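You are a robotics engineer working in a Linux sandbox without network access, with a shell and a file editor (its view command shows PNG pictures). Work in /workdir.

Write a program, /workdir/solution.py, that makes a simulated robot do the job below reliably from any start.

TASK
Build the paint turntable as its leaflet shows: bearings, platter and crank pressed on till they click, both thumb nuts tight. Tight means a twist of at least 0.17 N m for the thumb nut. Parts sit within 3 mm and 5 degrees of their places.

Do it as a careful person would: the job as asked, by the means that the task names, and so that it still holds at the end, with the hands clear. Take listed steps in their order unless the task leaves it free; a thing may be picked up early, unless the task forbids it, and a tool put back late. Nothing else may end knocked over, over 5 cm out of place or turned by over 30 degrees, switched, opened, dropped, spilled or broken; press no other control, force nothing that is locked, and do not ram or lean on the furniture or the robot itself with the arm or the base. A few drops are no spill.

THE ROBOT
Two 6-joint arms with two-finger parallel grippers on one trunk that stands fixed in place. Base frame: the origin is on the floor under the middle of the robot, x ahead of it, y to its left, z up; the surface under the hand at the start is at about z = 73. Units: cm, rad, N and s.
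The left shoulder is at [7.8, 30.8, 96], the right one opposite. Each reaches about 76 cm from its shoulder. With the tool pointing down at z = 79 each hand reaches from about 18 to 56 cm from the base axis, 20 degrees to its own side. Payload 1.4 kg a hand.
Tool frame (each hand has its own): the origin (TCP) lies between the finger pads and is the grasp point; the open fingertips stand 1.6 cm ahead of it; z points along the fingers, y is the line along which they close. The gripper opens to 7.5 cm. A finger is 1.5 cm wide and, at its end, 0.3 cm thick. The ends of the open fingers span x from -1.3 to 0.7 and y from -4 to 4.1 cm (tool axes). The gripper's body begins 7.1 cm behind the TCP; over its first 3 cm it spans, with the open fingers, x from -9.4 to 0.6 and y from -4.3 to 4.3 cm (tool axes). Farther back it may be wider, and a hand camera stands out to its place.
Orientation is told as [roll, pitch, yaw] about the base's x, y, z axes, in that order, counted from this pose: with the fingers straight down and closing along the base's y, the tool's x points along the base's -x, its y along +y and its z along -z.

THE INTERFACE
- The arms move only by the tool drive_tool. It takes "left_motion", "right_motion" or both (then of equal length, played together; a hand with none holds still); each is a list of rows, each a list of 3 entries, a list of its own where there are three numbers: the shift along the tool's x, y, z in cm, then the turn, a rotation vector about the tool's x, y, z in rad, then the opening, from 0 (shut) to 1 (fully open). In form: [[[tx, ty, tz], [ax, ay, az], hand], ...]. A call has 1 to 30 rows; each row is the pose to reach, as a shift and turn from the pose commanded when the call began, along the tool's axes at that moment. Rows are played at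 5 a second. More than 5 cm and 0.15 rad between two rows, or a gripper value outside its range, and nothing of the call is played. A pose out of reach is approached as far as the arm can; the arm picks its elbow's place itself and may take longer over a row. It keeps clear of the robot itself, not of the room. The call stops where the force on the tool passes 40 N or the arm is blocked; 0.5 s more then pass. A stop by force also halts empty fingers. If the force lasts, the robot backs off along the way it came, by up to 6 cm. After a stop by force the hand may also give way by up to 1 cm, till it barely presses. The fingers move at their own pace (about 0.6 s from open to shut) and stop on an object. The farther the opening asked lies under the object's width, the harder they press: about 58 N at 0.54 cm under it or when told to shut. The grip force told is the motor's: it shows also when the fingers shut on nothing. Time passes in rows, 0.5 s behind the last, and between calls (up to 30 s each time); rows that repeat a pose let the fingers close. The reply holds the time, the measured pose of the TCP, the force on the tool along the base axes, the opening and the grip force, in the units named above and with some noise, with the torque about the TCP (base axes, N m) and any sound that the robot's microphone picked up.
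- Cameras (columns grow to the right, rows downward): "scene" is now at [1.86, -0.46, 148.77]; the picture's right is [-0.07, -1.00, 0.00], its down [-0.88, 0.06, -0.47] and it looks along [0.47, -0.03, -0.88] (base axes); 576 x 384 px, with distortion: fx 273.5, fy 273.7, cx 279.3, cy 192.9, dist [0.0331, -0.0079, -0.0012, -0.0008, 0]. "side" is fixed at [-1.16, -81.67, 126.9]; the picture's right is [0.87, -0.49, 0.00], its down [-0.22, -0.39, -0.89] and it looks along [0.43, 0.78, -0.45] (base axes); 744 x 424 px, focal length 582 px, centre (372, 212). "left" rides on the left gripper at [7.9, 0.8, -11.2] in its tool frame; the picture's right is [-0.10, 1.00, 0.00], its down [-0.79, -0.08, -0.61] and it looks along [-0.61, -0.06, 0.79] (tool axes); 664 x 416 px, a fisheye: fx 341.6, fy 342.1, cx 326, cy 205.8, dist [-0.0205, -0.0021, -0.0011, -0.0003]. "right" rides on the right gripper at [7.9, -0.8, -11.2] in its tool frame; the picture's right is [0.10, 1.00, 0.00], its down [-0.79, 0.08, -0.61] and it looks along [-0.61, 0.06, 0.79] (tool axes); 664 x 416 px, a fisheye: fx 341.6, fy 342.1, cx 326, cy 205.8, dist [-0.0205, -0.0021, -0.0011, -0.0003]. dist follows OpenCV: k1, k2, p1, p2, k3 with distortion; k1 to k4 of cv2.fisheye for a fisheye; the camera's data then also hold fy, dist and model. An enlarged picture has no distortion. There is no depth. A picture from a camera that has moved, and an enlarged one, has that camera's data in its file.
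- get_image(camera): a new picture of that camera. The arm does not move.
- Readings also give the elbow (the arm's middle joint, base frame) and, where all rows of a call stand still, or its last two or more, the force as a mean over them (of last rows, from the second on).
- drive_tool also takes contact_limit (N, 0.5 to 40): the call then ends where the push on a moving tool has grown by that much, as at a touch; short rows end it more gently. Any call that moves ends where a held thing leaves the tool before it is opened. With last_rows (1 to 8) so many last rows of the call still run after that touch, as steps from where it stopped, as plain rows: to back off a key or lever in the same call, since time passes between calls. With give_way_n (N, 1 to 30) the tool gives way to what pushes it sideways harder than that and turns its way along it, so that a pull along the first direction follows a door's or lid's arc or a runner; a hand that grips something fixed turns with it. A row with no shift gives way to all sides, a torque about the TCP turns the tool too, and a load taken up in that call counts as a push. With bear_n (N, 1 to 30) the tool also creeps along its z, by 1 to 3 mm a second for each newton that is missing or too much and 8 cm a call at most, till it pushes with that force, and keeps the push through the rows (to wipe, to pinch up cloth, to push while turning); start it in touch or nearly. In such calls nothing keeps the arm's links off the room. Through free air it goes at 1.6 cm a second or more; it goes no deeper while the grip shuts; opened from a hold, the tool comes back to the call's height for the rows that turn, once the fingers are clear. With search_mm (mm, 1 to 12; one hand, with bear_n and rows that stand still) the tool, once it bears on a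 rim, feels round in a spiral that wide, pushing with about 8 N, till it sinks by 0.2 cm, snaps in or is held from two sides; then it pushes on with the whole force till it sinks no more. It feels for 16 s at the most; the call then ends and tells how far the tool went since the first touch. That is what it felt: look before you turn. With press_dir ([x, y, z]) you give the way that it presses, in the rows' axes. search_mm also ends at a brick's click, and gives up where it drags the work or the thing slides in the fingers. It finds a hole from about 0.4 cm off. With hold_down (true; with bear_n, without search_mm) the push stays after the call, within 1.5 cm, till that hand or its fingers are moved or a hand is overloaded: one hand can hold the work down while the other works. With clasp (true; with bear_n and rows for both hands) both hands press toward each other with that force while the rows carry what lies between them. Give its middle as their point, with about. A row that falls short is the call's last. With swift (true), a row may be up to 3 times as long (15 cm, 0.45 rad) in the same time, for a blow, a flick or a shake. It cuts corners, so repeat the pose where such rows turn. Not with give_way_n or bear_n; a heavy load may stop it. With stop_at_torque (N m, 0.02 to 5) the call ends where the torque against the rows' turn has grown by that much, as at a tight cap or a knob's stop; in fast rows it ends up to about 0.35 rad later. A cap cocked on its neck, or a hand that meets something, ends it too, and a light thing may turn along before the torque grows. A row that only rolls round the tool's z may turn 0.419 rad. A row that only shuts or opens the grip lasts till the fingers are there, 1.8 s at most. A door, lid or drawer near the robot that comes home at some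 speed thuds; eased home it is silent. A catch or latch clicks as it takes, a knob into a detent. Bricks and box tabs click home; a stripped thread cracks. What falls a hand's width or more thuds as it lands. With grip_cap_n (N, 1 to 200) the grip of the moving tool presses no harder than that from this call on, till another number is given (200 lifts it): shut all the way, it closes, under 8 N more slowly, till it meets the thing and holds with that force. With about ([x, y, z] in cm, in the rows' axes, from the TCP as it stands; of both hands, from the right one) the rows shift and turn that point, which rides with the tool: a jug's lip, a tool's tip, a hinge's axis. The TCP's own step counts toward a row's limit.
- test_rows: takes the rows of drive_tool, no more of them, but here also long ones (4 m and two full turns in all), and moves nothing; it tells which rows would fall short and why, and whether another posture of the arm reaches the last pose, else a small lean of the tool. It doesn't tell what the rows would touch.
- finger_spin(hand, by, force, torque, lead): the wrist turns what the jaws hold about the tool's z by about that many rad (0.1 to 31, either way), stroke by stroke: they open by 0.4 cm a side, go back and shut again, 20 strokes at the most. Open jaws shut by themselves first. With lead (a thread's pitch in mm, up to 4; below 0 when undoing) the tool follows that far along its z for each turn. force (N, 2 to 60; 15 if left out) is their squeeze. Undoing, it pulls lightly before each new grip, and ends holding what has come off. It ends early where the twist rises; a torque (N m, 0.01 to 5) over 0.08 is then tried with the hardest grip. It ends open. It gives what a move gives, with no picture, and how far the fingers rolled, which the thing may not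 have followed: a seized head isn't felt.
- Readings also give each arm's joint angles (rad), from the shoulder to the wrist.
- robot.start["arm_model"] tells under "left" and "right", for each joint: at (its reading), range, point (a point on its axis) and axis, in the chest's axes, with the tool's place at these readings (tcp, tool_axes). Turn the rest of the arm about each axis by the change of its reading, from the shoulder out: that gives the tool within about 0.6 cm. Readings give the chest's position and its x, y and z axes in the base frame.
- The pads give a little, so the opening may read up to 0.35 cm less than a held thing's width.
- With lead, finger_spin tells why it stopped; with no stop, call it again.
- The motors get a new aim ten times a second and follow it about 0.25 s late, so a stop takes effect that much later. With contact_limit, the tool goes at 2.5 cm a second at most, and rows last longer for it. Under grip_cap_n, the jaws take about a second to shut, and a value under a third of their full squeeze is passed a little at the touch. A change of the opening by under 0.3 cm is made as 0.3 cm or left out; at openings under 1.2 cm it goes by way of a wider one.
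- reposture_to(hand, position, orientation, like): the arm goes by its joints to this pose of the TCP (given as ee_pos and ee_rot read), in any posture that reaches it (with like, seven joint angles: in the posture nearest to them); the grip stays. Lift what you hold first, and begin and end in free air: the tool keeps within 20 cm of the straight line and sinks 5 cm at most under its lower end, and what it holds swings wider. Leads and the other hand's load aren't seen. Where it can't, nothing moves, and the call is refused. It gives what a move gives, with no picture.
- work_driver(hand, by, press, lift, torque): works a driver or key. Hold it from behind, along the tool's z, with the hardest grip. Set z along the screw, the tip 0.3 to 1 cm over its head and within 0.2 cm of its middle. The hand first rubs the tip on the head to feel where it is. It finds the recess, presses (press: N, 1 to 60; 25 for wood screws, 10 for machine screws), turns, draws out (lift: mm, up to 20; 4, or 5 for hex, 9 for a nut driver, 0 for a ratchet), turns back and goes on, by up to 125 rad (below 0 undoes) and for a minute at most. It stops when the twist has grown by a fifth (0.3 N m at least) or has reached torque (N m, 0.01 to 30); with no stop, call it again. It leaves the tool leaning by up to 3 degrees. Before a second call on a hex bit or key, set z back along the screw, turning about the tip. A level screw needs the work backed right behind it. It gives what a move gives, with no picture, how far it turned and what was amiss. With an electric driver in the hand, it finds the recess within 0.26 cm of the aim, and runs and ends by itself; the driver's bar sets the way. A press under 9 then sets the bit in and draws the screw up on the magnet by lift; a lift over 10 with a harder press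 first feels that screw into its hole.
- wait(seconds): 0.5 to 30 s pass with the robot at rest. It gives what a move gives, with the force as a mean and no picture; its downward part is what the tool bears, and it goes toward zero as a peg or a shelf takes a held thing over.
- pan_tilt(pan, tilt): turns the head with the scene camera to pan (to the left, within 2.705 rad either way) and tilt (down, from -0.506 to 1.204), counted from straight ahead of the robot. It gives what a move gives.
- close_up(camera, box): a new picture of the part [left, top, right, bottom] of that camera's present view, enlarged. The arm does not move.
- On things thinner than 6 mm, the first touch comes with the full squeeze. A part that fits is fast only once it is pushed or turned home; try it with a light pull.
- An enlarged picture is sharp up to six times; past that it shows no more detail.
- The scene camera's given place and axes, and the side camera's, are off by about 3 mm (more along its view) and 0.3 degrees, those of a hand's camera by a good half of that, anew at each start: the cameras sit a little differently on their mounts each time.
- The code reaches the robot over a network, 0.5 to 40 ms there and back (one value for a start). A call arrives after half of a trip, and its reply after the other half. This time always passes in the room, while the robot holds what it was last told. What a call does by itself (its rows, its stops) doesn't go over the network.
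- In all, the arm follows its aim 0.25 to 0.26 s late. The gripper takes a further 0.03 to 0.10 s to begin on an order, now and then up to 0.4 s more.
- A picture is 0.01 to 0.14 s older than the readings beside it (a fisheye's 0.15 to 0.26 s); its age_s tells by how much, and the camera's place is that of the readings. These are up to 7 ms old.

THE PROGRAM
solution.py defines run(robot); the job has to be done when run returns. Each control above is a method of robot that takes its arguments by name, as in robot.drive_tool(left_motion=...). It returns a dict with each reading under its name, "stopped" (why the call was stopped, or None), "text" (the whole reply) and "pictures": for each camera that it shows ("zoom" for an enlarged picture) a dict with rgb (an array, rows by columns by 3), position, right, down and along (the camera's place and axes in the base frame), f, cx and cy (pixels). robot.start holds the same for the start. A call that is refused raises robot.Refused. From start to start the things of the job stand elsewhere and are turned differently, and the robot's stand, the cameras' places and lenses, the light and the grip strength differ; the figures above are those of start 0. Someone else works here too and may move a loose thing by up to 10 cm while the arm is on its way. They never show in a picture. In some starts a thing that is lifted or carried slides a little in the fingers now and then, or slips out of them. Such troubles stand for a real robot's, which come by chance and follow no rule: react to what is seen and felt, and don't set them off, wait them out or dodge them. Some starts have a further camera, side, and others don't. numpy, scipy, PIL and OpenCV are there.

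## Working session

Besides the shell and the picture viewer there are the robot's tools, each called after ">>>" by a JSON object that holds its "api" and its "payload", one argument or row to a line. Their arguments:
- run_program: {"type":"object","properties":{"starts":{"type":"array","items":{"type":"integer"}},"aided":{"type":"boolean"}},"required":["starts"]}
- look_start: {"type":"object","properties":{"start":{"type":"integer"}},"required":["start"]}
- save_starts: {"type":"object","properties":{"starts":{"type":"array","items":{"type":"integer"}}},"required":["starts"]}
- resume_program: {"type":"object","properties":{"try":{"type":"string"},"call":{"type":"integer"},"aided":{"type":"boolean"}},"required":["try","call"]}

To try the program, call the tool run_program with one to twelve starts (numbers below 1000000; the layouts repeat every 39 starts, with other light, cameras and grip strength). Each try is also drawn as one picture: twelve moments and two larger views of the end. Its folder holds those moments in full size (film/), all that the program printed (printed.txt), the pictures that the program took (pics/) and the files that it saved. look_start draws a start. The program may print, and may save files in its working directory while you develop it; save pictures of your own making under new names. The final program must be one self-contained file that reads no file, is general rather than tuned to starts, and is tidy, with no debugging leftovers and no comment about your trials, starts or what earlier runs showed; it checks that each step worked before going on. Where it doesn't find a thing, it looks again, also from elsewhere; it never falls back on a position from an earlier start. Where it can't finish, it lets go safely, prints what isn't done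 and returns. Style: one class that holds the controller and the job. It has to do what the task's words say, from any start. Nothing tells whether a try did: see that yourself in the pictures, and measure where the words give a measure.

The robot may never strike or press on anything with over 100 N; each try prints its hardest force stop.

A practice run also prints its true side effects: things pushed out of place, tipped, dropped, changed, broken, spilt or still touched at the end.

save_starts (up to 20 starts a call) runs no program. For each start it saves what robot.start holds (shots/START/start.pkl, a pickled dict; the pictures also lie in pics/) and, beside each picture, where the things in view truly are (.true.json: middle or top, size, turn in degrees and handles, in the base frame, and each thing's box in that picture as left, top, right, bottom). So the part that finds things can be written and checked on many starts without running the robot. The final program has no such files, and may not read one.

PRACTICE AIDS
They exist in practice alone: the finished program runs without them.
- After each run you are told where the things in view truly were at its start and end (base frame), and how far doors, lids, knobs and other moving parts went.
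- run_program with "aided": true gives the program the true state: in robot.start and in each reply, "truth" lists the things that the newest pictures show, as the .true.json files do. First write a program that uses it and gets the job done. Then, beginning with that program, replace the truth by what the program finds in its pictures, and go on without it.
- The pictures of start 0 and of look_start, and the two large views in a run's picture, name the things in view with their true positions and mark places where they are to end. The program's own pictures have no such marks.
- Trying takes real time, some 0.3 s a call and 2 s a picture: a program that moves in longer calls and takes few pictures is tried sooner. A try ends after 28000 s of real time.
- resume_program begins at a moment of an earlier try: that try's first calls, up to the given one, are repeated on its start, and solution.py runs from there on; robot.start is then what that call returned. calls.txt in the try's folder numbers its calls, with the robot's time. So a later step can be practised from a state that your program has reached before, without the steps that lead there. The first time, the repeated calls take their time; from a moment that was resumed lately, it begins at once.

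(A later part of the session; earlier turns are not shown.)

```bash
cd /workdir && cat src/10_geometry.py src/20_shapes.py src/25_parts.py
```

```text
"""Builds the paint turntable: bearings, gears, sleeves, cover, thumb nuts, platter and crank.

Units are cm, rad, N and s. A pose is a 4 x 4 matrix; a shape is a list of convex pieces, each an array of corners.
"""
from types import SimpleNamespace

import cv2
import numpy as np
from scipy.optimize import least_squares
from scipy.spatial import ConvexHull
from scipy.spatial.transform import Rotation

DEG = np.pi / 180
TABLE = 73.0
UP = np.array([0.0, 0.0, 1.0])
JOINTS = [0, 1, 3, 4, 5, 6]
PARK = np.array([-1.35, 0.05, 1.8, 1.15, np.pi / 2, 0])
STIFFNESS = np.array([8000, 8000, 8000, 1000, 1000, 1000.0])
inv = np.linalg.inv
norm = np.linalg.norm


# ---------------------------------------------------------------- poses

def pose(shift=(0, 0, 0), turn=(0, 0, 0)):
    """The pose with this origin and this rotation vector."""
    result = np.eye(4)
    result[:3, :3] = cv2.Rodrigues(np.asarray(turn, float))[0]
    result[:3, 3] = shift
    return result


def spin(angle):
    return pose(turn=(0, 0, angle))


def lifted(place, height):
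    return pose((0, 0, height)) @ place


def twist(place):
    """Origin and rotation vector of a pose, as six numbers."""
    return np.r_[place[:3, 3], Rotation.from_matrix(place[:3, :3]).as_rotvec()]


def apply(place, points):
    return np.asarray(points, float) @ place[:3, :3].T + place[:3, 3]


def heading(place):
    return np.arctan2(place[1, 0], place[0, 0])


def lean(place):
    """The angle between a pose's z axis and the vertical."""
    return np.arccos(np.clip(place[2, 2], -1, 1))


def wrap(angle, period=2 * np.pi):
    return (angle + period / 2) % period - period / 2


def level(place):
    """A pose set upright where it is."""
    return pose(place[:3, 3]) @ spin(heading(place))


def swung(place):
    """A pose with the same origin and z axis, but not turned about that axis."""
    axis = np.cross(UP, place[:3, 2]) + [1e-12, 0, 0]
    return pose(place[:3, 3], axis / norm(axis) * lean(place))


def between(first, last, count):
    """Poses along the straight line and the shortest turn from one pose to another."""
    shift, turn = last[:3, 3] - first[:3, 3], twist(inv(first) @ last)[3:]
    return np.array([pose(share * shift) @ first @ pose(turn=share * turn) for share in np.linspace(0, 1, count)])


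def tool_pose(point, yaw, tilt):
    """Fingers down, then tipped forward by tilt about their closing line, then turned by yaw."""
    return pose(point) @ spin(yaw) @ pose(turn=(0, np.pi - tilt, 0))


# ---------------------------------------------------------------- the arms' kinematics

def forward(arm, angles):
    """Tool poses and Jacobians for one set of joint angles or an array of them."""
    angles = np.asarray(angles, float)
    link = np.broadcast_to(pose(arm.origin), angles.shape[:-1] + (4, 4))
    axes, points = [], []
    for joint in range(6):
        axes.append(link[..., :3, :3] @ arm.axes[joint])
        points.append(link[..., :3, :3] @ arm.points[joint] + link[..., :3, 3])
        angle = (angles[..., joint] - arm.zero[joint])[..., None, None]
        screw = arm.screws[joint]
        link = link @ (np.eye(4) + np.sin(angle) * screw + (1 - np.cos(angle)) * (screw @ screw))
    tool = link @ arm.tool
    axes, points = np.stack(axes, -1), np.stack(points, -1)
    return tool, np.concatenate([np.cross(axes, tool[..., :3, 3:] - points, axis=-2), axes], -2)


def solve_joints(arm, tools, guess=None, offset=0):
    """Joint readings for an array of tool poses, and how far each set stays inside the joints' ranges.

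    offset is what the true angles exceed the readings by.
    """
    tools = np.asarray(tools).reshape(-1, 4, 4)
    if guess is None:
        wrist = tools[:, :3, 3] - 24 * tools[:, :3, 2] - arm.points[0]
        bearing = np.arctan2(wrist[:, 1], wrist[:, 0])
        yaw = np.arctan2(-tools[:, 0, 1], tools[:, 1, 1])
        angles = np.tile([0, 0.7, 1.7, 0.6, np.pi / 2, 0], (len(tools), 1))
        angles[:, 0] = bearing * arm.axes[0, 2]
        angles[:, 5] = wrap(yaw - bearing) * -arm.axes[0, 2]
    else:
        angles = np.broadcast_to(guess, (len(tools), 6)).copy()
    for _ in range(25):
        now, jacobian = forward(arm, angles + offset)
        turn = Rotation.from_matrix(tools[:, :3, :3] @ now[:, :3, :3].transpose(0, 2, 1)).as_rotvec()
        error = np.c_[tools[:, :3, 3] - now[:, :3, 3], turn]
        if np.abs(error).max() < 1e-5:
            break
        step = np.linalg.solve(jacobian, error[..., None])[..., 0]
        angles += step / np.maximum(1, np.abs(step).max(1, keepdims=True) / 0.35)
        angles[:, 2] = np.maximum(angles[:, 2], 0.3)
    room = np.minimum(angles - arm.limits[:, 0], arm.limits[:, 1] - angles).min(1)
    return angles, np.where(np.abs(error).max(1) < 1e-3, room, -1)


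def make_arm(name, start):
    """The kinematic model and the controller's state of one arm."""
    model, chest = start['arm_model'][name], np.array(start['chest position'])
    axes = np.array(model['axis'])[JOINTS]
    axes /= norm(axes, axis=1, keepdims=True)
    points = np.array(model['point'])[JOINTS] + chest
    screws = np.zeros((6, 4, 4))
    screws[:, :3, :3] = np.cross(np.eye(3), axes[:, None])
    screws[:, :3, 3] = np.cross(points, axes)
    tool = pose(np.array(model['tcp']) + chest, Rotation.from_matrix(np.array(model['tool_axes']).T).as_rotvec())
    limits = np.array(model['range'])[JOINTS]
    limits[2, 0] = 0.42
    zero = np.array(model['at'])[JOINTS]
    return SimpleNamespace(name=name, axes=axes, points=points, screws=screws, tool=tool, limits=limits, zero=zero,
                           read=zero.copy(), aim=zero.copy(), origin=np.zeros(3), offset=np.zeros(6), sag=np.zeros(6),
                           friction=np.array([0.42, 1.35, 0.9, 0.7, 0.7, 0.6]) * DEG,
                           breakaway=np.array([0.8, 2.0, 1.4, 1.15, 1.15, 0.9]) * DEG,
                           opening=7.5, width=7.5, mount=None, calibrated=False, held=None, grip=None)


def joint_offsets(arm, seen, prior):
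    """The offsets that make (readings, pose in the tool's frame) of a level thing agree, and that thing's pose."""
    def placed(values):
        return pose(values[6:9]) @ prior @ spin(values[9])

    def misses(values):
        views = [twist(inv(placed(values)) @ forward(arm, read + values[:6])[0] @ local) for read, local in seen]
        return np.r_[(np.array(views) / [0.2, 0.2, 0.2, 0.012, 0.007, 0.007]).ravel(),
                     values / ([2.5 * DEG] * 6 + [0.4, 0.4, 0.25, 0.008])]

    values = least_squares(misses, np.r_[arm.offset, 0, 0, 0, 0]).x
    return values[:6], placed(values)
# ---------------------------------------------------------------- shapes

def ring(radius, z, x=0.0, corners=40):
    angles = np.arange(corners) * 2 * np.pi / corners
    return np.c_[x + radius * np.cos(angles), radius * np.sin(angles), np.full(corners, float(z))]


def turned(*profile, x=0.0, corners=40):
    """A convex solid of revolution from (radius, height) pairs."""
    return np.vstack([ring(radius, z, x, corners) for radius, z in profile])


def block(xs, ys, zs):
    return np.array([[x, y, z] for x in xs for y in ys for z in zs], float)


def skin(pieces, spacing):
    """Points spread over the faces of convex pieces."""
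    points = []
    for piece in pieces:
        for triangle in piece[ConvexHull(piece).simplices]:
            count = int(norm(triangle - np.roll(triangle, 1, 0), axis=1).max() / spacing) + 1
            shares = np.array([[i, j, count - i - j] for i in range(count + 1) for j in range(count + 1 - i)])
            points.append(shares @ triangle / count)
    points = np.vstack(pieces + points)
    return points[np.unique(np.round(points / spacing), axis=0, return_index=True)[1]]


def patch(pieces, tone, behind=(), within=()):
    """An area of one colour: its pieces, the tone that is higher inside than outside, pieces that may hide it,
    and openings through which alone it is seen."""
    return SimpleNamespace(pieces=pieces, tone=tone, behind=list(behind), within=list(within))


BLUE, GREEN, YELLOW = np.array([-1, 0, 1.0]), np.array([-0.5, 1, -0.5]), np.array([0.5, 0.5, -1])
RED, DARK, PALE, ANY = np.array([1, -1.0, 0]), np.full(3, -0.25), np.array([-0.9, 0.1, 1.1]), np.zeros(3)

FINGER = [np.array([[x, y, z] for x, ys, z in corners for y in ys]) for corners in (
    [(0.62, (0, 0.28), 1.6), (-0.52, (0, 0.28), 1.6), (0.63, (0, 0.77), -1.13), (-2.96, (0.07, 0.55), -1.13)],
    [(0.63, (0, 0.77), -1.13), (-2.96, (0.07, 0.55), -1.13), (0.64, (0.19, 2.42), -5.1), (-5, (0.14, 2.2), -5.1)])]
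FINGER_WEB = [np.array([[x, y, z] for x, ys, z in corners for y in ys]) for corners in (
    [(-0.58, (0, 0.28), 1.6), (-2.7, (0.1, 0.5), -0.3), (-5, (0.2, 1.0), -2.3), (-5, (0.2, 2.2), -5.1)],
    [(-5, (0.2, 1.0), -2.3), (-9.9, (0.2, 2.0), -4.1), (-9.9, (0.2, 2.4), -7), (0.6, (0.2, 2.4), -7),
     (0.6, (0.2, 2.4), -5.1)])]
PALM = [block((-10, 0.7), (-4.3, 4.3), (-8.6, -5.9)), turned((3.1, -8.6), (4.2, -28), x=-4.4, corners=12)]
CAMERA = [block((7.3, 10.3), (-2.2, 2.2), (-13.8, -10.8)), block((-1, 8), (-1.3, 1.3), (-12.9, -12))]
PLATFORM_EDGE = np.array([15.2, 89.3])
PAD = np.array([0.1, 0, 1.15])
FINGER_SKIN = np.vstack([skin(FINGER[:1], 0.5), skin(FINGER[1:] + FINGER_WEB, 1.2)])
BODY_SKIN = skin(PALM + CAMERA, 2.0)


def fingers(width):
    return [(piece + [0, width / 2, 0]) * [1, side, 1] for piece in FINGER for side in (1, -1)]


def hand_points(width):
    finger = FINGER_SKIN + [0, width / 2, 0]
    return np.vstack([finger, finger * [1, -1, 1], BODY_SKIN])


# ---------------------------------------------------------------- the kit; each part's origin is the middle of its foot

def gear_pieces(teeth, hexagon):
    pitch = teeth / 10
    tooth = np.array([[pitch + x, side * y, z] for side in (1, -1) for x, y, zs in (
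        (-0.28, 0.12, (1.135, 2.02)), (-0.02, 0.133, (1.135, 2.02)), (0.18, 0.043, (1.135, 2.02)),
        (0.095, 0.015, (0.985, 2.17)), (-0.28, 0.025, (0.985, 2.17))) for z in zs])
    pieces = [turned((0.39, 0), (0.49, 0.1), (0.49, 1)), turned((pitch - 0.24, 0.985), (pitch - 0.24, 2.17))]
    if hexagon:
        pieces += [turned((0.59, 2.17), (0.59, 3.35)), turned((0.58, 3.35), (0.58, 4.41), (0.36, 4.68), corners=6)]
    else:
        pieces += [turned((0.59, 2.17), (0.59, 3.15), (0.42, 3.37))]
    return pieces + [apply(spin(2 * np.pi * k / teeth), tooth) for k in range(teeth)]


def kind(name, pieces, patches, spot, colour, least, period=0.0, bulk=None):
    """A sort of part.

    spot is the length, width and height of the area that shows it up, colour its ranges of yellow, red and dark
    against the table, least the lowest score of a fit that counts as a find, and period the turn after which it
    looks the same (0 if it is round).
    """
    corners = np.vstack(pieces)
    return SimpleNamespace(name=name, pieces=pieces, patches=patches, spot=spot, colour=np.array(colour), least=least,
                           period=period, bulk=bulk or pieces, corners=corners, height=corners[:, 2].max(),
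                           middle=(corners.min(0) + corners.max(0)) / 2)


def gear_kind(name, teeth, hexagon, tone, colour):
    pieces = gear_pieces(teeth, hexagon)
    bulk = [turned((teeth / 10 + 0.2, 1), (teeth / 10 + 0.2, 2.17)), turned((0.6, 0), (0.6, 4.68 if hexagon else 3.37))]
    return kind(name, pieces, [patch(pieces, tone)], (teeth / 5, teeth / 5, 1.6), colour, 0.36, 2 * np.pi / teeth, bulk)


POCKETS, STUDS = (-4.265, 0.39, 3.83), (-9.48, 9.48)
GREY, BRASS = [(-0.5, -0.15), (-0.2, 0), (-0.6, 0.15)], [(0.2, 3), (-0.1, 0.32), (-0.5, 1.2)]
PLATE = [block((-11.25, 11.25), (-3, 3), (-1.6, 0))]
POSTS = [turned((0.285, 0), (0.285, 3.82), (0.185, 3.92), x=x, corners=16) for x in STUDS]
BASE = kind('base', PLATE + POSTS,
            [patch([PLATE[0][1::2]], PALE, POSTS), patch([ring(1.42, 0, x) for x in POCKETS], ANY, POSTS), patch(POSTS, ANY)],
            (22.5, 6, 1.6), GREY, 0.25, 2 * np.pi)
RACE = [turned((1.23, 0), (1.3, 0.07), (1.3, 0.73), (1.23, 0.8))]
BEARING = kind('bearing', RACE, [patch([ring(1.112, 0.8)], RED), patch([ring(0.727, 0.8)], -RED), patch(RACE, ANY)],
               (2.3, 2.3, 0.8), [(-0.3, 0.6), (0.2, 2), (-0.3, 1)], 0.3)
GEARS = [gear_kind('blue gear', 26, True, BLUE, [(-3, -0.6), (-2, -0.2), (-0.2, 2)]),
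         gear_kind('yellow gear', 20, False, YELLOW, [(0.35, 3), (-0.15, 0.2), (-0.5, 1.2)]),
         gear_kind('green gear', 14, True, GREEN, [(-0.45, 1.2), (-3, -0.4), (0, 2)])]
TUBE = [turned((0.74, 0), (0.79, 0.05), (0.79, 1.95), (0.74, 2))]
SLEEVE = kind('sleeve', TUBE, [patch(TUBE, DARK)], (1.8, 1.8, 1.2), [(-0.7, 0.9), (-0.3, 0.16), (0.45, 3)], 0.42)
PANE = [block((-10.65, 10.65), (-1.59, 1.59), (0, 0.8))]
BORES = [[ring(0.645, z, x) for x in POCKETS] + [ring(0.34, z, x) for x in STUDS] for z in (0.19, 0.66)]
COVER = kind('cover', PANE, [patch(PANE, BLUE), patch(BORES[0], -BLUE, within=BORES[1]), patch(BORES[1], -BLUE, within=BORES[0])],
             (21.3, 3.4, 1.8), [(-0.6, -0.15), (-0.4, -0.15), (-0.4, 0.4)], 0.25, 2 * np.pi)
KNOB = [turned((1.12, 0.34), (1.2, 0.42), (1.2, 1.32), (1.12, 1.4)), turned((0.74, 0), (0.74, 0.34))]
NUT = kind('thumb nut', KNOB, [patch(KNOB, YELLOW), patch([ring(0.41, 1.4)], ANY)], (2.5, 2.5, 0.9), BRASS, 0.5)
DISC = [turned((2.67, 1.2), (2.77, 1.3), (2.77, 2.0), (2.67, 2.1)), turned((1.1, 0), (1.1, 1.2))]
PLATTER = kind('platter', DISC, [patch(DISC, PALE), patch([ring(2.485, 2.1)], DARK), patch([ring(2.39, 2.1)], -DARK)],
               (5.6, 5.6, 1.8), GREY, 0.24)
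LEVER = [turned((0.94, 0), (1, 0.06), (1, 1.54), (0.94, 1.6)),
         np.vstack([block((0.5, 3.46), (-0.58, 0.58), (0, 0.8)), block((0.5, 3.46), (-0.64, 0.64), (0.06, 0.74))])]
HANDLE = [turned((0.63, 0.8), (0.63, 2.82), (0.45, 3), x=2.8)]
CRANK = kind('crank', LEVER + HANDLE, [patch(LEVER, RED, HANDLE), patch(HANDLE, DARK, LEVER)], (4, 4, 1),
             [(-0.2, 1.3), (0.5, 3), (0, 2)], 0.55, 2 * np.pi)
KIT = [BASE, COVER, *GEARS, PLATTER, CRANK, BEARING, BEARING, BEARING, SLEEVE, SLEEVE, NUT, NUT]

# How each part is gripped: the lowest height for the fingertips, the width between the pads, the places along the
# part's x, the headings of the hand (all for a round grip), and the lean from which the part still settles upright.
for kinds, floor, width, places, headings, settles in (
        ([BEARING], 0.22, 2.6, [0], None, 30), (GEARS, 2.4, 1.18, [0], None, 36), ([SLEEVE], 0.7, 1.58, [0], None, 10),
        ([COVER], 0.05, 3.2, [0, -2, 2, -4, 4], [0, np.pi], 5), ([NUT], 0.45, 2.4, [0], None, 15),
        ([PLATTER], 1.1, 5.54, [0], None, 12), ([CRANK], 0.35, 4.46, [1.23], [np.pi / 2, -np.pi / 2], 20)):
    for each in kinds:
        each.hold = SimpleNamespace(floor=floor, width=width, places=places, headings=headings, settles=settles * DEG)
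```

```bash
cd /workdir && cat src/30_vision.py src/35_survey.py
```

```text
# ---------------------------------------------------------------- fitting a shape to a picture

def make_view(picture, camera):
    """An enlarged (undistorted) picture with the pose of its camera."""
    return SimpleNamespace(image=cv2.GaussianBlur(picture['rgb'].astype(np.float32), (0, 0), 0.7), camera=camera,
                           f=float(picture['f']), centre=np.array([picture['cx'], picture['cy']], float))


def camera_of(picture):
    axes = np.array([picture['right'], picture['down'], picture['along']]).T
    return pose(picture['position'], Rotation.from_matrix(axes).as_rotvec())


def shrunk(view, factor):
    if factor > 0.8:
        return view
    image = cv2.resize(view.image, None, fx=factor, fy=factor, interpolation=cv2.INTER_AREA)
    return SimpleNamespace(image=image, camera=view.camera, f=view.f * factor, centre=(view.centre + 0.5) * factor - 0.5)


def window(view, points, margin):
    """The part of a view that shows these points and so many cm around them."""
    points = apply(inv(view.camera), points)
    flat, size = pixels(view, points), np.array(view.image.shape[1::-1])
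    pad = margin * view.f / max(np.median(points[:, 2]), 5) + 16
    low = np.clip(flat.min(0) - pad, 0, size - 32).astype(int)
    high = np.clip(flat.max(0) + pad, low + 32, size).astype(int)
    return SimpleNamespace(image=view.image[low[1]:high[1], low[0]:high[0]], camera=view.camera, f=view.f,
                           centre=view.centre - low)


def pixels(view, points):
    """Where points given in the camera's frame appear."""
    return view.centre + view.f * points[..., :2] / np.maximum(points[..., 2:], 0.5)


def ray_to_level(view, pixel, height):
    """The point at this height that appears at this pixel."""
    ray = view.camera[:3, :3] @ np.r_[(pixel - view.centre) / view.f, 1]
    return view.camera[:3, 3] + ray * (height - view.camera[2, 3]) / ray[2]


def tone_of(colours, tone):
    """A weighted sum of the colours' logarithms; its steps do not depend on colour cast or exposure."""
    return np.log(colours + 12) @ np.asarray(tone, np.float32)


def sample(image, places):
    places = places.astype(np.float32)
    return cv2.remap(image, places[..., 0], places[..., 1], cv2.INTER_LINEAR, borderMode=cv2.BORDER_REPLICATE)


def paint(view, place, pieces, mask=None):
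    """Draws pieces into a mask. Returns it with the corners of each piece's outline, in the camera's frame."""
    if mask is None:
        mask = np.zeros(view.image.shape[:2], np.uint8)
    to_camera, loops = inv(view.camera) @ place, []
    for piece in pieces:
        corners = apply(to_camera, piece)
        flat = pixels(view, corners).astype(np.float32)
        order = cv2.convexHull(flat, returnPoints=False)[:, 0]
        cv2.fillConvexPoly(mask, np.round(flat[order] * 16).astype(np.int32), 1, cv2.LINE_8, 4)
        loops.append(corners[order])
    return mask, loops


def outline(view, place, patches, hidden=None):
    """Points on the visible borders of a thing's patches: camera-frame points, outward normals and tones."""
    height, width = view.image.shape[:2]
    found = []
    for patch in patches:
        mask, loops = paint(view, place, patch.pieces)
        begin, end = np.vstack(loops), np.vstack([np.roll(loop, -1, 0) for loop in loops])
        length = np.r_[0, np.cumsum(norm(end - begin, axis=1))]
        step = max(2.5 * np.median(begin[:, 2]) / view.f, length[-1] / (150 + 40 * len(loops)))
        along = np.arange(step / 2, length[-1], step)
        side = np.searchsorted(length, along) - 1
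        share = (along - length[side]) / (length[side + 1] - length[side])
        points = begin[side] + share[:, None] * (end - begin)[side]
        flat = pixels(view, points)
        tangent = pixels(view, points + 1e-3 * (end - begin)[side]) - flat
        normal = tangent[:, ::-1] * [1, -1] / (norm(tangent, axis=1, keepdims=True) + 1e-12)
        keep = (flat > 3).all(1) & (flat < [width - 4, height - 4]).all(1) & (points[:, 2] > 2)
        points, flat, normal = points[keep], flat[keep], normal[keep]
        cover = paint(view, place, patch.behind, None if hidden is None else hidden.copy())[0]
        outer, inner = (np.round(flat + shift * normal).astype(int)[:, ::-1].T for shift in (2, -2))
        keep = (mask[tuple(outer)] | cover[tuple(outer)] | cover[tuple(inner)]) == 0
        if patch.within:
            keep &= paint(view, place, patch.within)[0][tuple(inner)] > 0
        found.append(np.c_[points, normal, np.tile(patch.tone, (len(points), 1))][keep])
    found = np.vstack(found)
    return found[:, :3], found[:, 3:5], found[:, 5:]


def find_edges(view, flat, normal, tones, reach):
    """For each border point, the offset along its normal of the best edge and that edge's strength (0 to 1)."""
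    offsets = np.arange(-reach - 2, reach + 2.01, 0.5)
    colours = sample(view.image, flat[:, None] + offsets[:, None] * normal[:, None])
    tone = np.einsum('ijk,ik->ij', np.log(colours + 12), tones)
    slope = norm(colours[:, 2:-4] - colours[:, 4:-2], axis=2) + norm(colours[:, 1:-5] - colours[:, 5:-1], axis=2)
    drop = np.maximum(tone[:, :-6] - tone[:, 6:], 0)
    drop = np.where(tones.any(1)[:, None], drop, slope / 250)
    strength = drop / (drop + 0.12) * slope / (slope + 12)
    offsets = offsets[3:-3]
    peak = (slope[:, 1:-1] >= slope[:, :-2]) & (slope[:, 1:-1] > slope[:, 2:])
    best = np.argmax(peak * (strength * np.exp(-0.5 * (offsets / reach) ** 2))[:, 1:-1], 1) + 1
    rows = np.arange(len(flat))
    before, top, after = (slope[rows, best + k] for k in (-1, 0, 1))
    fine = np.clip(0.5 * (before - after) / np.minimum(before - 2 * top + after, -1e-6), -1, 1)
    return offsets[best] + 0.5 * fine, strength[rows, best] * peak[rows, best - 1]


def refine(view, place, patches, prior, spread, hidden=None, reaches=(5, 3, 2, 2)):
    """Moves a pose until the outline lies on the picture's edges, weighed against a prior pose.

    spread holds the prior's standard deviations along and about its own axes.
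    Returns the pose, the share of the outline that edges bear out, and the number of border points seen.
    """
    score, count = 0.0, 0
    for reach in reaches:
        points, normal, tones = outline(view, place, patches, hidden)
        if len(points) < 12:
            return place, 0.0, 0
        offset, strength = find_edges(view, pixels(view, points), normal, tones, reach)
        goal = (pixels(view, points) * normal).sum(1) + offset
        local = apply(inv(place) @ view.camera, points)
        for _ in range(4):
            to_camera = inv(view.camera) @ place
            points = apply(to_camera, local)
            miss = goal - (pixels(view, points) * normal).sum(1)
            pull = np.c_[normal, -(normal * points[:, :2]).sum(1) / points[:, 2]] * (view.f / points[:, 2:])
            pull = pull @ to_camera[:3, :3]
            jacobian = np.c_[pull, np.cross(local, pull)]
            weight = strength / (1 + (miss / (0.3 * reach)) ** 2) / (0.4 * reach ** 2)
            stiffness = 1 / np.asarray(spread) ** 2
            step = np.linalg.solve(jacobian.T @ (jacobian * weight[:, None]) + np.diag(stiffness),
                                   jacobian.T @ (weight * miss) - stiffness * twist(inv(prior) @ place))
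            place = place @ pose(step[:3], step[3:])
        score, count = float(np.mean(strength * np.exp(-0.5 * (miss / 0.9) ** 2))), len(points)
    return place, score, count


def slide(view, place, patches, reach, hidden=None):
    """The shift across the line of sight, up to reach, that puts the outline best on the picture's edges."""
    points, normal, tones = outline(view, place, patches, hidden)
    if len(points) < 12:
        return place, 0.0
    depth = np.median(points[:, 2])
    span = int(reach * view.f / depth) + 1
    flat = np.round(pixels(view, points)).astype(int)
    low, high = flat.min(0), flat.max(0) + 1
    pad = span + 3
    around = cv2.copyMakeBorder(view.image, pad, pad, pad, pad, cv2.BORDER_REPLICATE)
    around = cv2.GaussianBlur(around[low[1]:high[1] + 2 * pad, low[0]:high[0] + 2 * pad], (0, 0), 0.9)
    total = np.zeros((2 * span + 1, 2 * span + 1), np.float32)
    for tone in np.unique(tones[tones.any(1)], axis=0):
        shade = tone_of(around, tone)
        field = np.dstack([cv2.Sobel(shade, -1, 1, 0), cv2.Sobel(shade, -1, 0, 1)])[3:-3, 3:-3]
        field /= norm(field, axis=2, keepdims=True) + 0.25
        template = np.zeros((high[1] - low[1], high[0] - low[0], 2), np.float32)
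        chosen = (tones == tone).all(1)
        np.add.at(template, tuple((flat[chosen] - low)[:, ::-1].T), -normal[chosen])
        total += cv2.matchTemplate(field, template, cv2.TM_CCORR) / len(points)
    shifts = np.arange(-span, span + 1)
    total *= 1 - 0.15 * (shifts ** 2 + shifts[:, None] ** 2) / span ** 2
    _, score, _, best = cv2.minMaxLoc(total)
    shift = view.camera[:3, :3] @ np.r_[(np.array(best) - span) * depth / view.f, 0]
    return pose(shift) @ place, score


def fit(view, guesses, patches, reach, spread, blockers=()):
    """The best fit of a thing among guesses that may be off by reach. blockers are (pose, pieces) in the way."""
    depth = apply(inv(view.camera), guesses[0][:3, 3])[2]
    corners = np.vstack([piece for patch in patches for piece in patch.pieces])
    view = window(view, np.vstack([apply(guess, corners) for guess in guesses]), reach + 0.3)
    levels = [shrunk(view, depth / view.f / size) for size in (0.07, 0.03)] + [view]
    masks = []
    for each in levels:
        mask = np.zeros(each.image.shape[:2], np.uint8)
        for place, pieces in blockers:
            paint(each, place, pieces, mask)
        margin = 2 * int(0.08 * each.f / depth + 1) + 1
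        masks.append(cv2.dilate(mask, np.ones((margin, margin), np.uint8)))
    slid = sorted(((*slide(levels[0], guess, patches, reach, masks[0]), guess) for guess in guesses),
                  key=lambda entry: -entry[1])
    rough = [(*refine(levels[0], place, patches, guess, spread, masks[0], (4, 2.5, 2)), guess)
             for place, _, guess in slid[:4]]
    place, score, count, guess = max(rough, key=lambda entry: entry[1])
    for k in (1, 2):
        if levels[k] is not levels[k - 1] and levels[k].f > levels[k - 1].f:
            place, score, count = refine(levels[k], place, patches, guess, spread, masks[k], (3, 2, 2))
    return SimpleNamespace(place=place, score=score, count=count)


def mosaic(pictures):
    """Joins enlarged pictures from one resting camera into one view."""
    f = float(np.mean([picture['f'] for picture in pictures]))
    sizes = [np.array(picture['rgb'].shape[1::-1]) for picture in pictures]
    centres = [np.array([picture['cx'], picture['cy']]) for picture in pictures]
    low = np.min([-centre * f / picture['f'] for centre, picture in zip(centres, pictures)], 0)
    high = np.max([(size - centre) * f / picture['f'] for size, centre, picture in zip(sizes, centres, pictures)], 0)
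    size = tuple(int(extent) for extent in high - low)
    total = np.zeros(size[::-1] + (4,), np.float32)
    for centre, picture in zip(centres, pictures):
        rows, columns = (np.minimum(np.arange(n), np.arange(n)[::-1]) for n in picture['rgb'].shape[:2])
        weight = np.outer(rows, columns)[..., None].astype(np.float32)
        scale = f / picture['f']
        total += cv2.warpAffine(np.dstack([picture['rgb'] * weight, weight]), np.c_[scale * np.eye(2), -low - scale * centre], size)
    joined = {'rgb': total[..., :3] / np.maximum(total[..., 3:], 1e-3), 'f': f, 'cx': -low[0], 'cy': -low[1]}
    return make_view(joined, camera_of(pictures[0]))



# ---------------------------------------------------------------- finding the kit on the table

CELL, GRID_ORIGIN, GRID_SHAPE = 0.25, np.array([5.0, -75.0]), (340, 520)
GRID = np.dstack(np.meshgrid(*map(np.arange, GRID_SHAPE), indexing='ij')) * CELL + GRID_ORIGIN


def disc(radius):
    return cv2.getStructuringElement(cv2.MORPH_ELLIPSE, (2 * round(radius) + 1,) * 2)


def morphed(mask, operation, radius):
    """A grid mask eroded, dilated, opened or closed by a radius in cm."""
    return cv2.morphologyEx(mask.astype(np.uint8), operation, disc(radius / CELL)) > 0


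def areas_over(mask, area):
    """The connected areas of a grid mask that are larger than area, with their holes filled."""
    loops = cv2.findContours(mask.astype(np.uint8), cv2.RETR_EXTERNAL, cv2.CHAIN_APPROX_SIMPLE)[0]
    large = [loop for loop in loops if cv2.contourArea(loop) * CELL ** 2 > area]
    return cv2.drawContours(np.zeros(GRID_SHAPE, np.uint8), large, -1, 1, -1) > 0


def from_above(view, image, height):
    """An image as it would appear on the grid if all that it shows lay so high above the table; 0 outside it."""
    points = apply(inv(view.camera), np.dstack([GRID, np.full(GRID_SHAPE, TABLE + height)]))
    return cv2.remap(image, pixels(view, points).astype(np.float32), None, cv2.INTER_LINEAR)


def against_table(view):
    """How much more yellow, red and dark than the table each pixel is."""
    tones = tone_of(view.image, np.array([YELLOW, RED, DARK]).T)
    above = from_above(view, tones, 0)
    near = (np.abs(GRID - [50, -15]) < [18, 25]).all(2) & above.any(2)
    return tones - np.median(above[near], axis=0)


def coloured(tones, kind):
    return ((tones > kind.colour[:, 0]) & (tones < kind.colour[:, 1])).all(-1)


def spots(view, tones, kind, allowed, count):
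    """The places that stand out most in a part's colour and size, each with the heading of its length."""
    length, width, height = kind.spot
    leading = np.abs(kind.colour.mean(1)).argmax()
    strength = from_above(view, np.sqrt(np.abs(tones[..., leading])) * coloured(tones, kind), height)
    span = np.arange(-int(length / CELL * 0.5 + 6), int(length / CELL * 0.5 + 6) + 1) * CELL
    x, y = np.meshgrid(span, span, indexing='ij')
    headings, responses = np.arange(0, np.pi, 4 * DEG if length > width else np.pi), []
    for angle in headings:
        along, across = x * np.cos(angle) + y * np.sin(angle), y * np.cos(angle) - x * np.sin(angle)
        beyond = np.maximum(np.abs(along) - length / 2, np.abs(across) - width / 2) if length > width \
            else np.hypot(x, y) - width / 2
        inner, outer = beyond < 0, (beyond > 0.2) & (beyond < 1.2)
        responses.append(cv2.filter2D(strength, -1, inner / inner.sum() - outer / outer.sum()))
    response, found = np.max(responses, 0) * allowed, []
    while len(found) < count and response.max() > 0.06:
        cell = np.unravel_index(response.argmax(), GRID_SHAPE)
        found.append((np.r_[GRID[cell], TABLE + height], headings[np.argmax([each[cell] for each in responses])]))
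        response[norm(GRID - GRID[cell], axis=2) < max(0.6 * length, 2)] = 0
    return found


def attitudes(kind, length):
    """Ways in which a part may rest, in groups from likely to unlikely."""
    def around(count, tip, rolls=(0,)):
        return [spin(2 * np.pi * k / count) @ pose(turn=(tip * DEG, 0, 0)) @ spin(roll)
                for k in range(count) for roll in rolls]

    if kind in (BASE, COVER):
        return [[spin(length), spin(length + np.pi)]]
    if kind is CRANK:
        return [around(24, 90, (-0.12, np.pi + 0.12)) + around(24, 0), around(24, 180) + around(24, 135, (np.pi / 2,))]
    if kind in GEARS:
        rolls = (0, kind.period / 2)
        return [around(1, 0, np.arange(3) * kind.period / 3) + around(10, 24, rolls),
                around(16, 113, rolls) + around(16, 135, rolls) + around(16, 60, rolls)]
    return [around(1, 0), around(1, 180) + around(12, 90) + around(8, 25)]


def resting(view, kind, turn, point):
    """The pose with this turn that stands on the table and has its middle in line with point."""
    floor = TABLE + 1.2 * (kind is COVER)
    corners = apply(turn, kind.corners - kind.middle)
    middle = ray_to_level(view, pixels(view, apply(inv(view.camera), point)), floor - corners[:, 2].min())
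    return pose(middle) @ turn @ pose(-kind.middle)


def sighting(view, tones, kind, point, length, blockers):
    """The best fit of a part near a point. Its score counts both the outline and the colour inside it."""
    best = None
    for turns in attitudes(kind, length):
        guesses = [resting(view, kind, turn, point) for turn in turns]
        tip = 0.08 if kind in GEARS + [CRANK] else 0.02
        match = fit(view, guesses, kind.patches, 1.2, [0.8, 0.8, 0.8, tip, tip, 0.1], blockers)
        inside = paint(view, match.place, kind.patches[0].pieces)[0]
        if kind is BEARING:
            inside &= 1 - paint(view, match.place, kind.patches[1].pieces)[0]
        for place, pieces in blockers:
            inside &= 1 - paint(view, place, pieces)[0]
        match.score *= min(1, coloured(tones[inside > 0], kind).sum() / (0.7 * inside.sum() + 20))
        if best is None or match.score > best.score + 0.05:
            best = match
        if best.score > 0.42 or best.score < 0.2 and kind not in GEARS:
            break
    best.place = resting(view, kind, pose(turn=twist(best.place)[3:]), apply(best.place, kind.middle))
    return best


def find_kit(view, tones, wanted, known):
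    """Fits for as many of the wanted parts as can be seen, given the (pose, pieces) of those already known."""
    pale = morphed(from_above(view, tones[..., 0], 0) < -0.15, cv2.MORPH_OPEN, 0.5)
    allowed = morphed(~areas_over(pale, 400), cv2.MORPH_DILATE, 1.5) & (np.abs(GRID - [46, -5]) < [31, 55]).all(2)
    found, known = [], list(known)
    for kind in wanted:
        hidden = np.zeros(tones.shape[:2], np.uint8)
        for place, pieces in known:
            paint(view, place, pieces, hidden)
        best = None
        for point, length in spots(view, tones * (1 - cv2.dilate(hidden, disc(2))[..., None]), kind, allowed, 6):
            match = sighting(view, tones, kind, point, length, known)
            if match.score > (best.score if best else kind.least):
                best = match
            if best and best.score > kind.least + 0.08:
                break
        if best:
            found.append(SimpleNamespace(kind=kind, place=best.place, score=best.score))
            known.append((best.place, kind.pieces))
    return found


def clutter_map(view, tones, known):
    """The height of all else on the table, as far as one view bounds it, and where the table is bare."""
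    yellow, red, dark = np.moveaxis(cv2.GaussianBlur(tones, (0, 0), 1.5), 2, 0)
    parts = np.zeros(tones.shape[:2], np.uint8)
    for place, pieces in known:
        paint(view, place, pieces, parts)
    others = cv2.dilate(parts, disc(7)) == 0
    tall = ((yellow < -0.16) | (red > 0.3)) & others
    odd = tall | ((yellow + 2 * red > 0.24) | (dark > 0.7)) & others

    def at(mask, height):
        return from_above(view, mask.astype(np.float32), height) > 0.4

    bare = areas_over(at(~odd, 0), 1000) & at(~odd, 0)
    depth = np.cumsum(bare, 0) * CELL
    standing = depth > 3
    for height in (0, 1.5):
        solid = morphed(morphed(at(odd, height) & (depth > 3), cv2.MORPH_OPEN, 0.25), cv2.MORPH_CLOSE, 0.75)
        solid |= at(~others, height) & morphed(solid, cv2.MORPH_CLOSE, 3.5)
        standing &= areas_over(solid, 5)
    heights = 1.7 * standing.astype(np.float32)
    for height in range(3, 11):
        standing &= at(tall, height)
        heights[standing] = height + 0.2
    wall = morphed(areas_over(at(tall, 0), 200) & (depth > 20), cv2.MORPH_OPEN, 2)
    heights[np.cumsum(wall, 0) > 0] = 30
    return heights, bare
```

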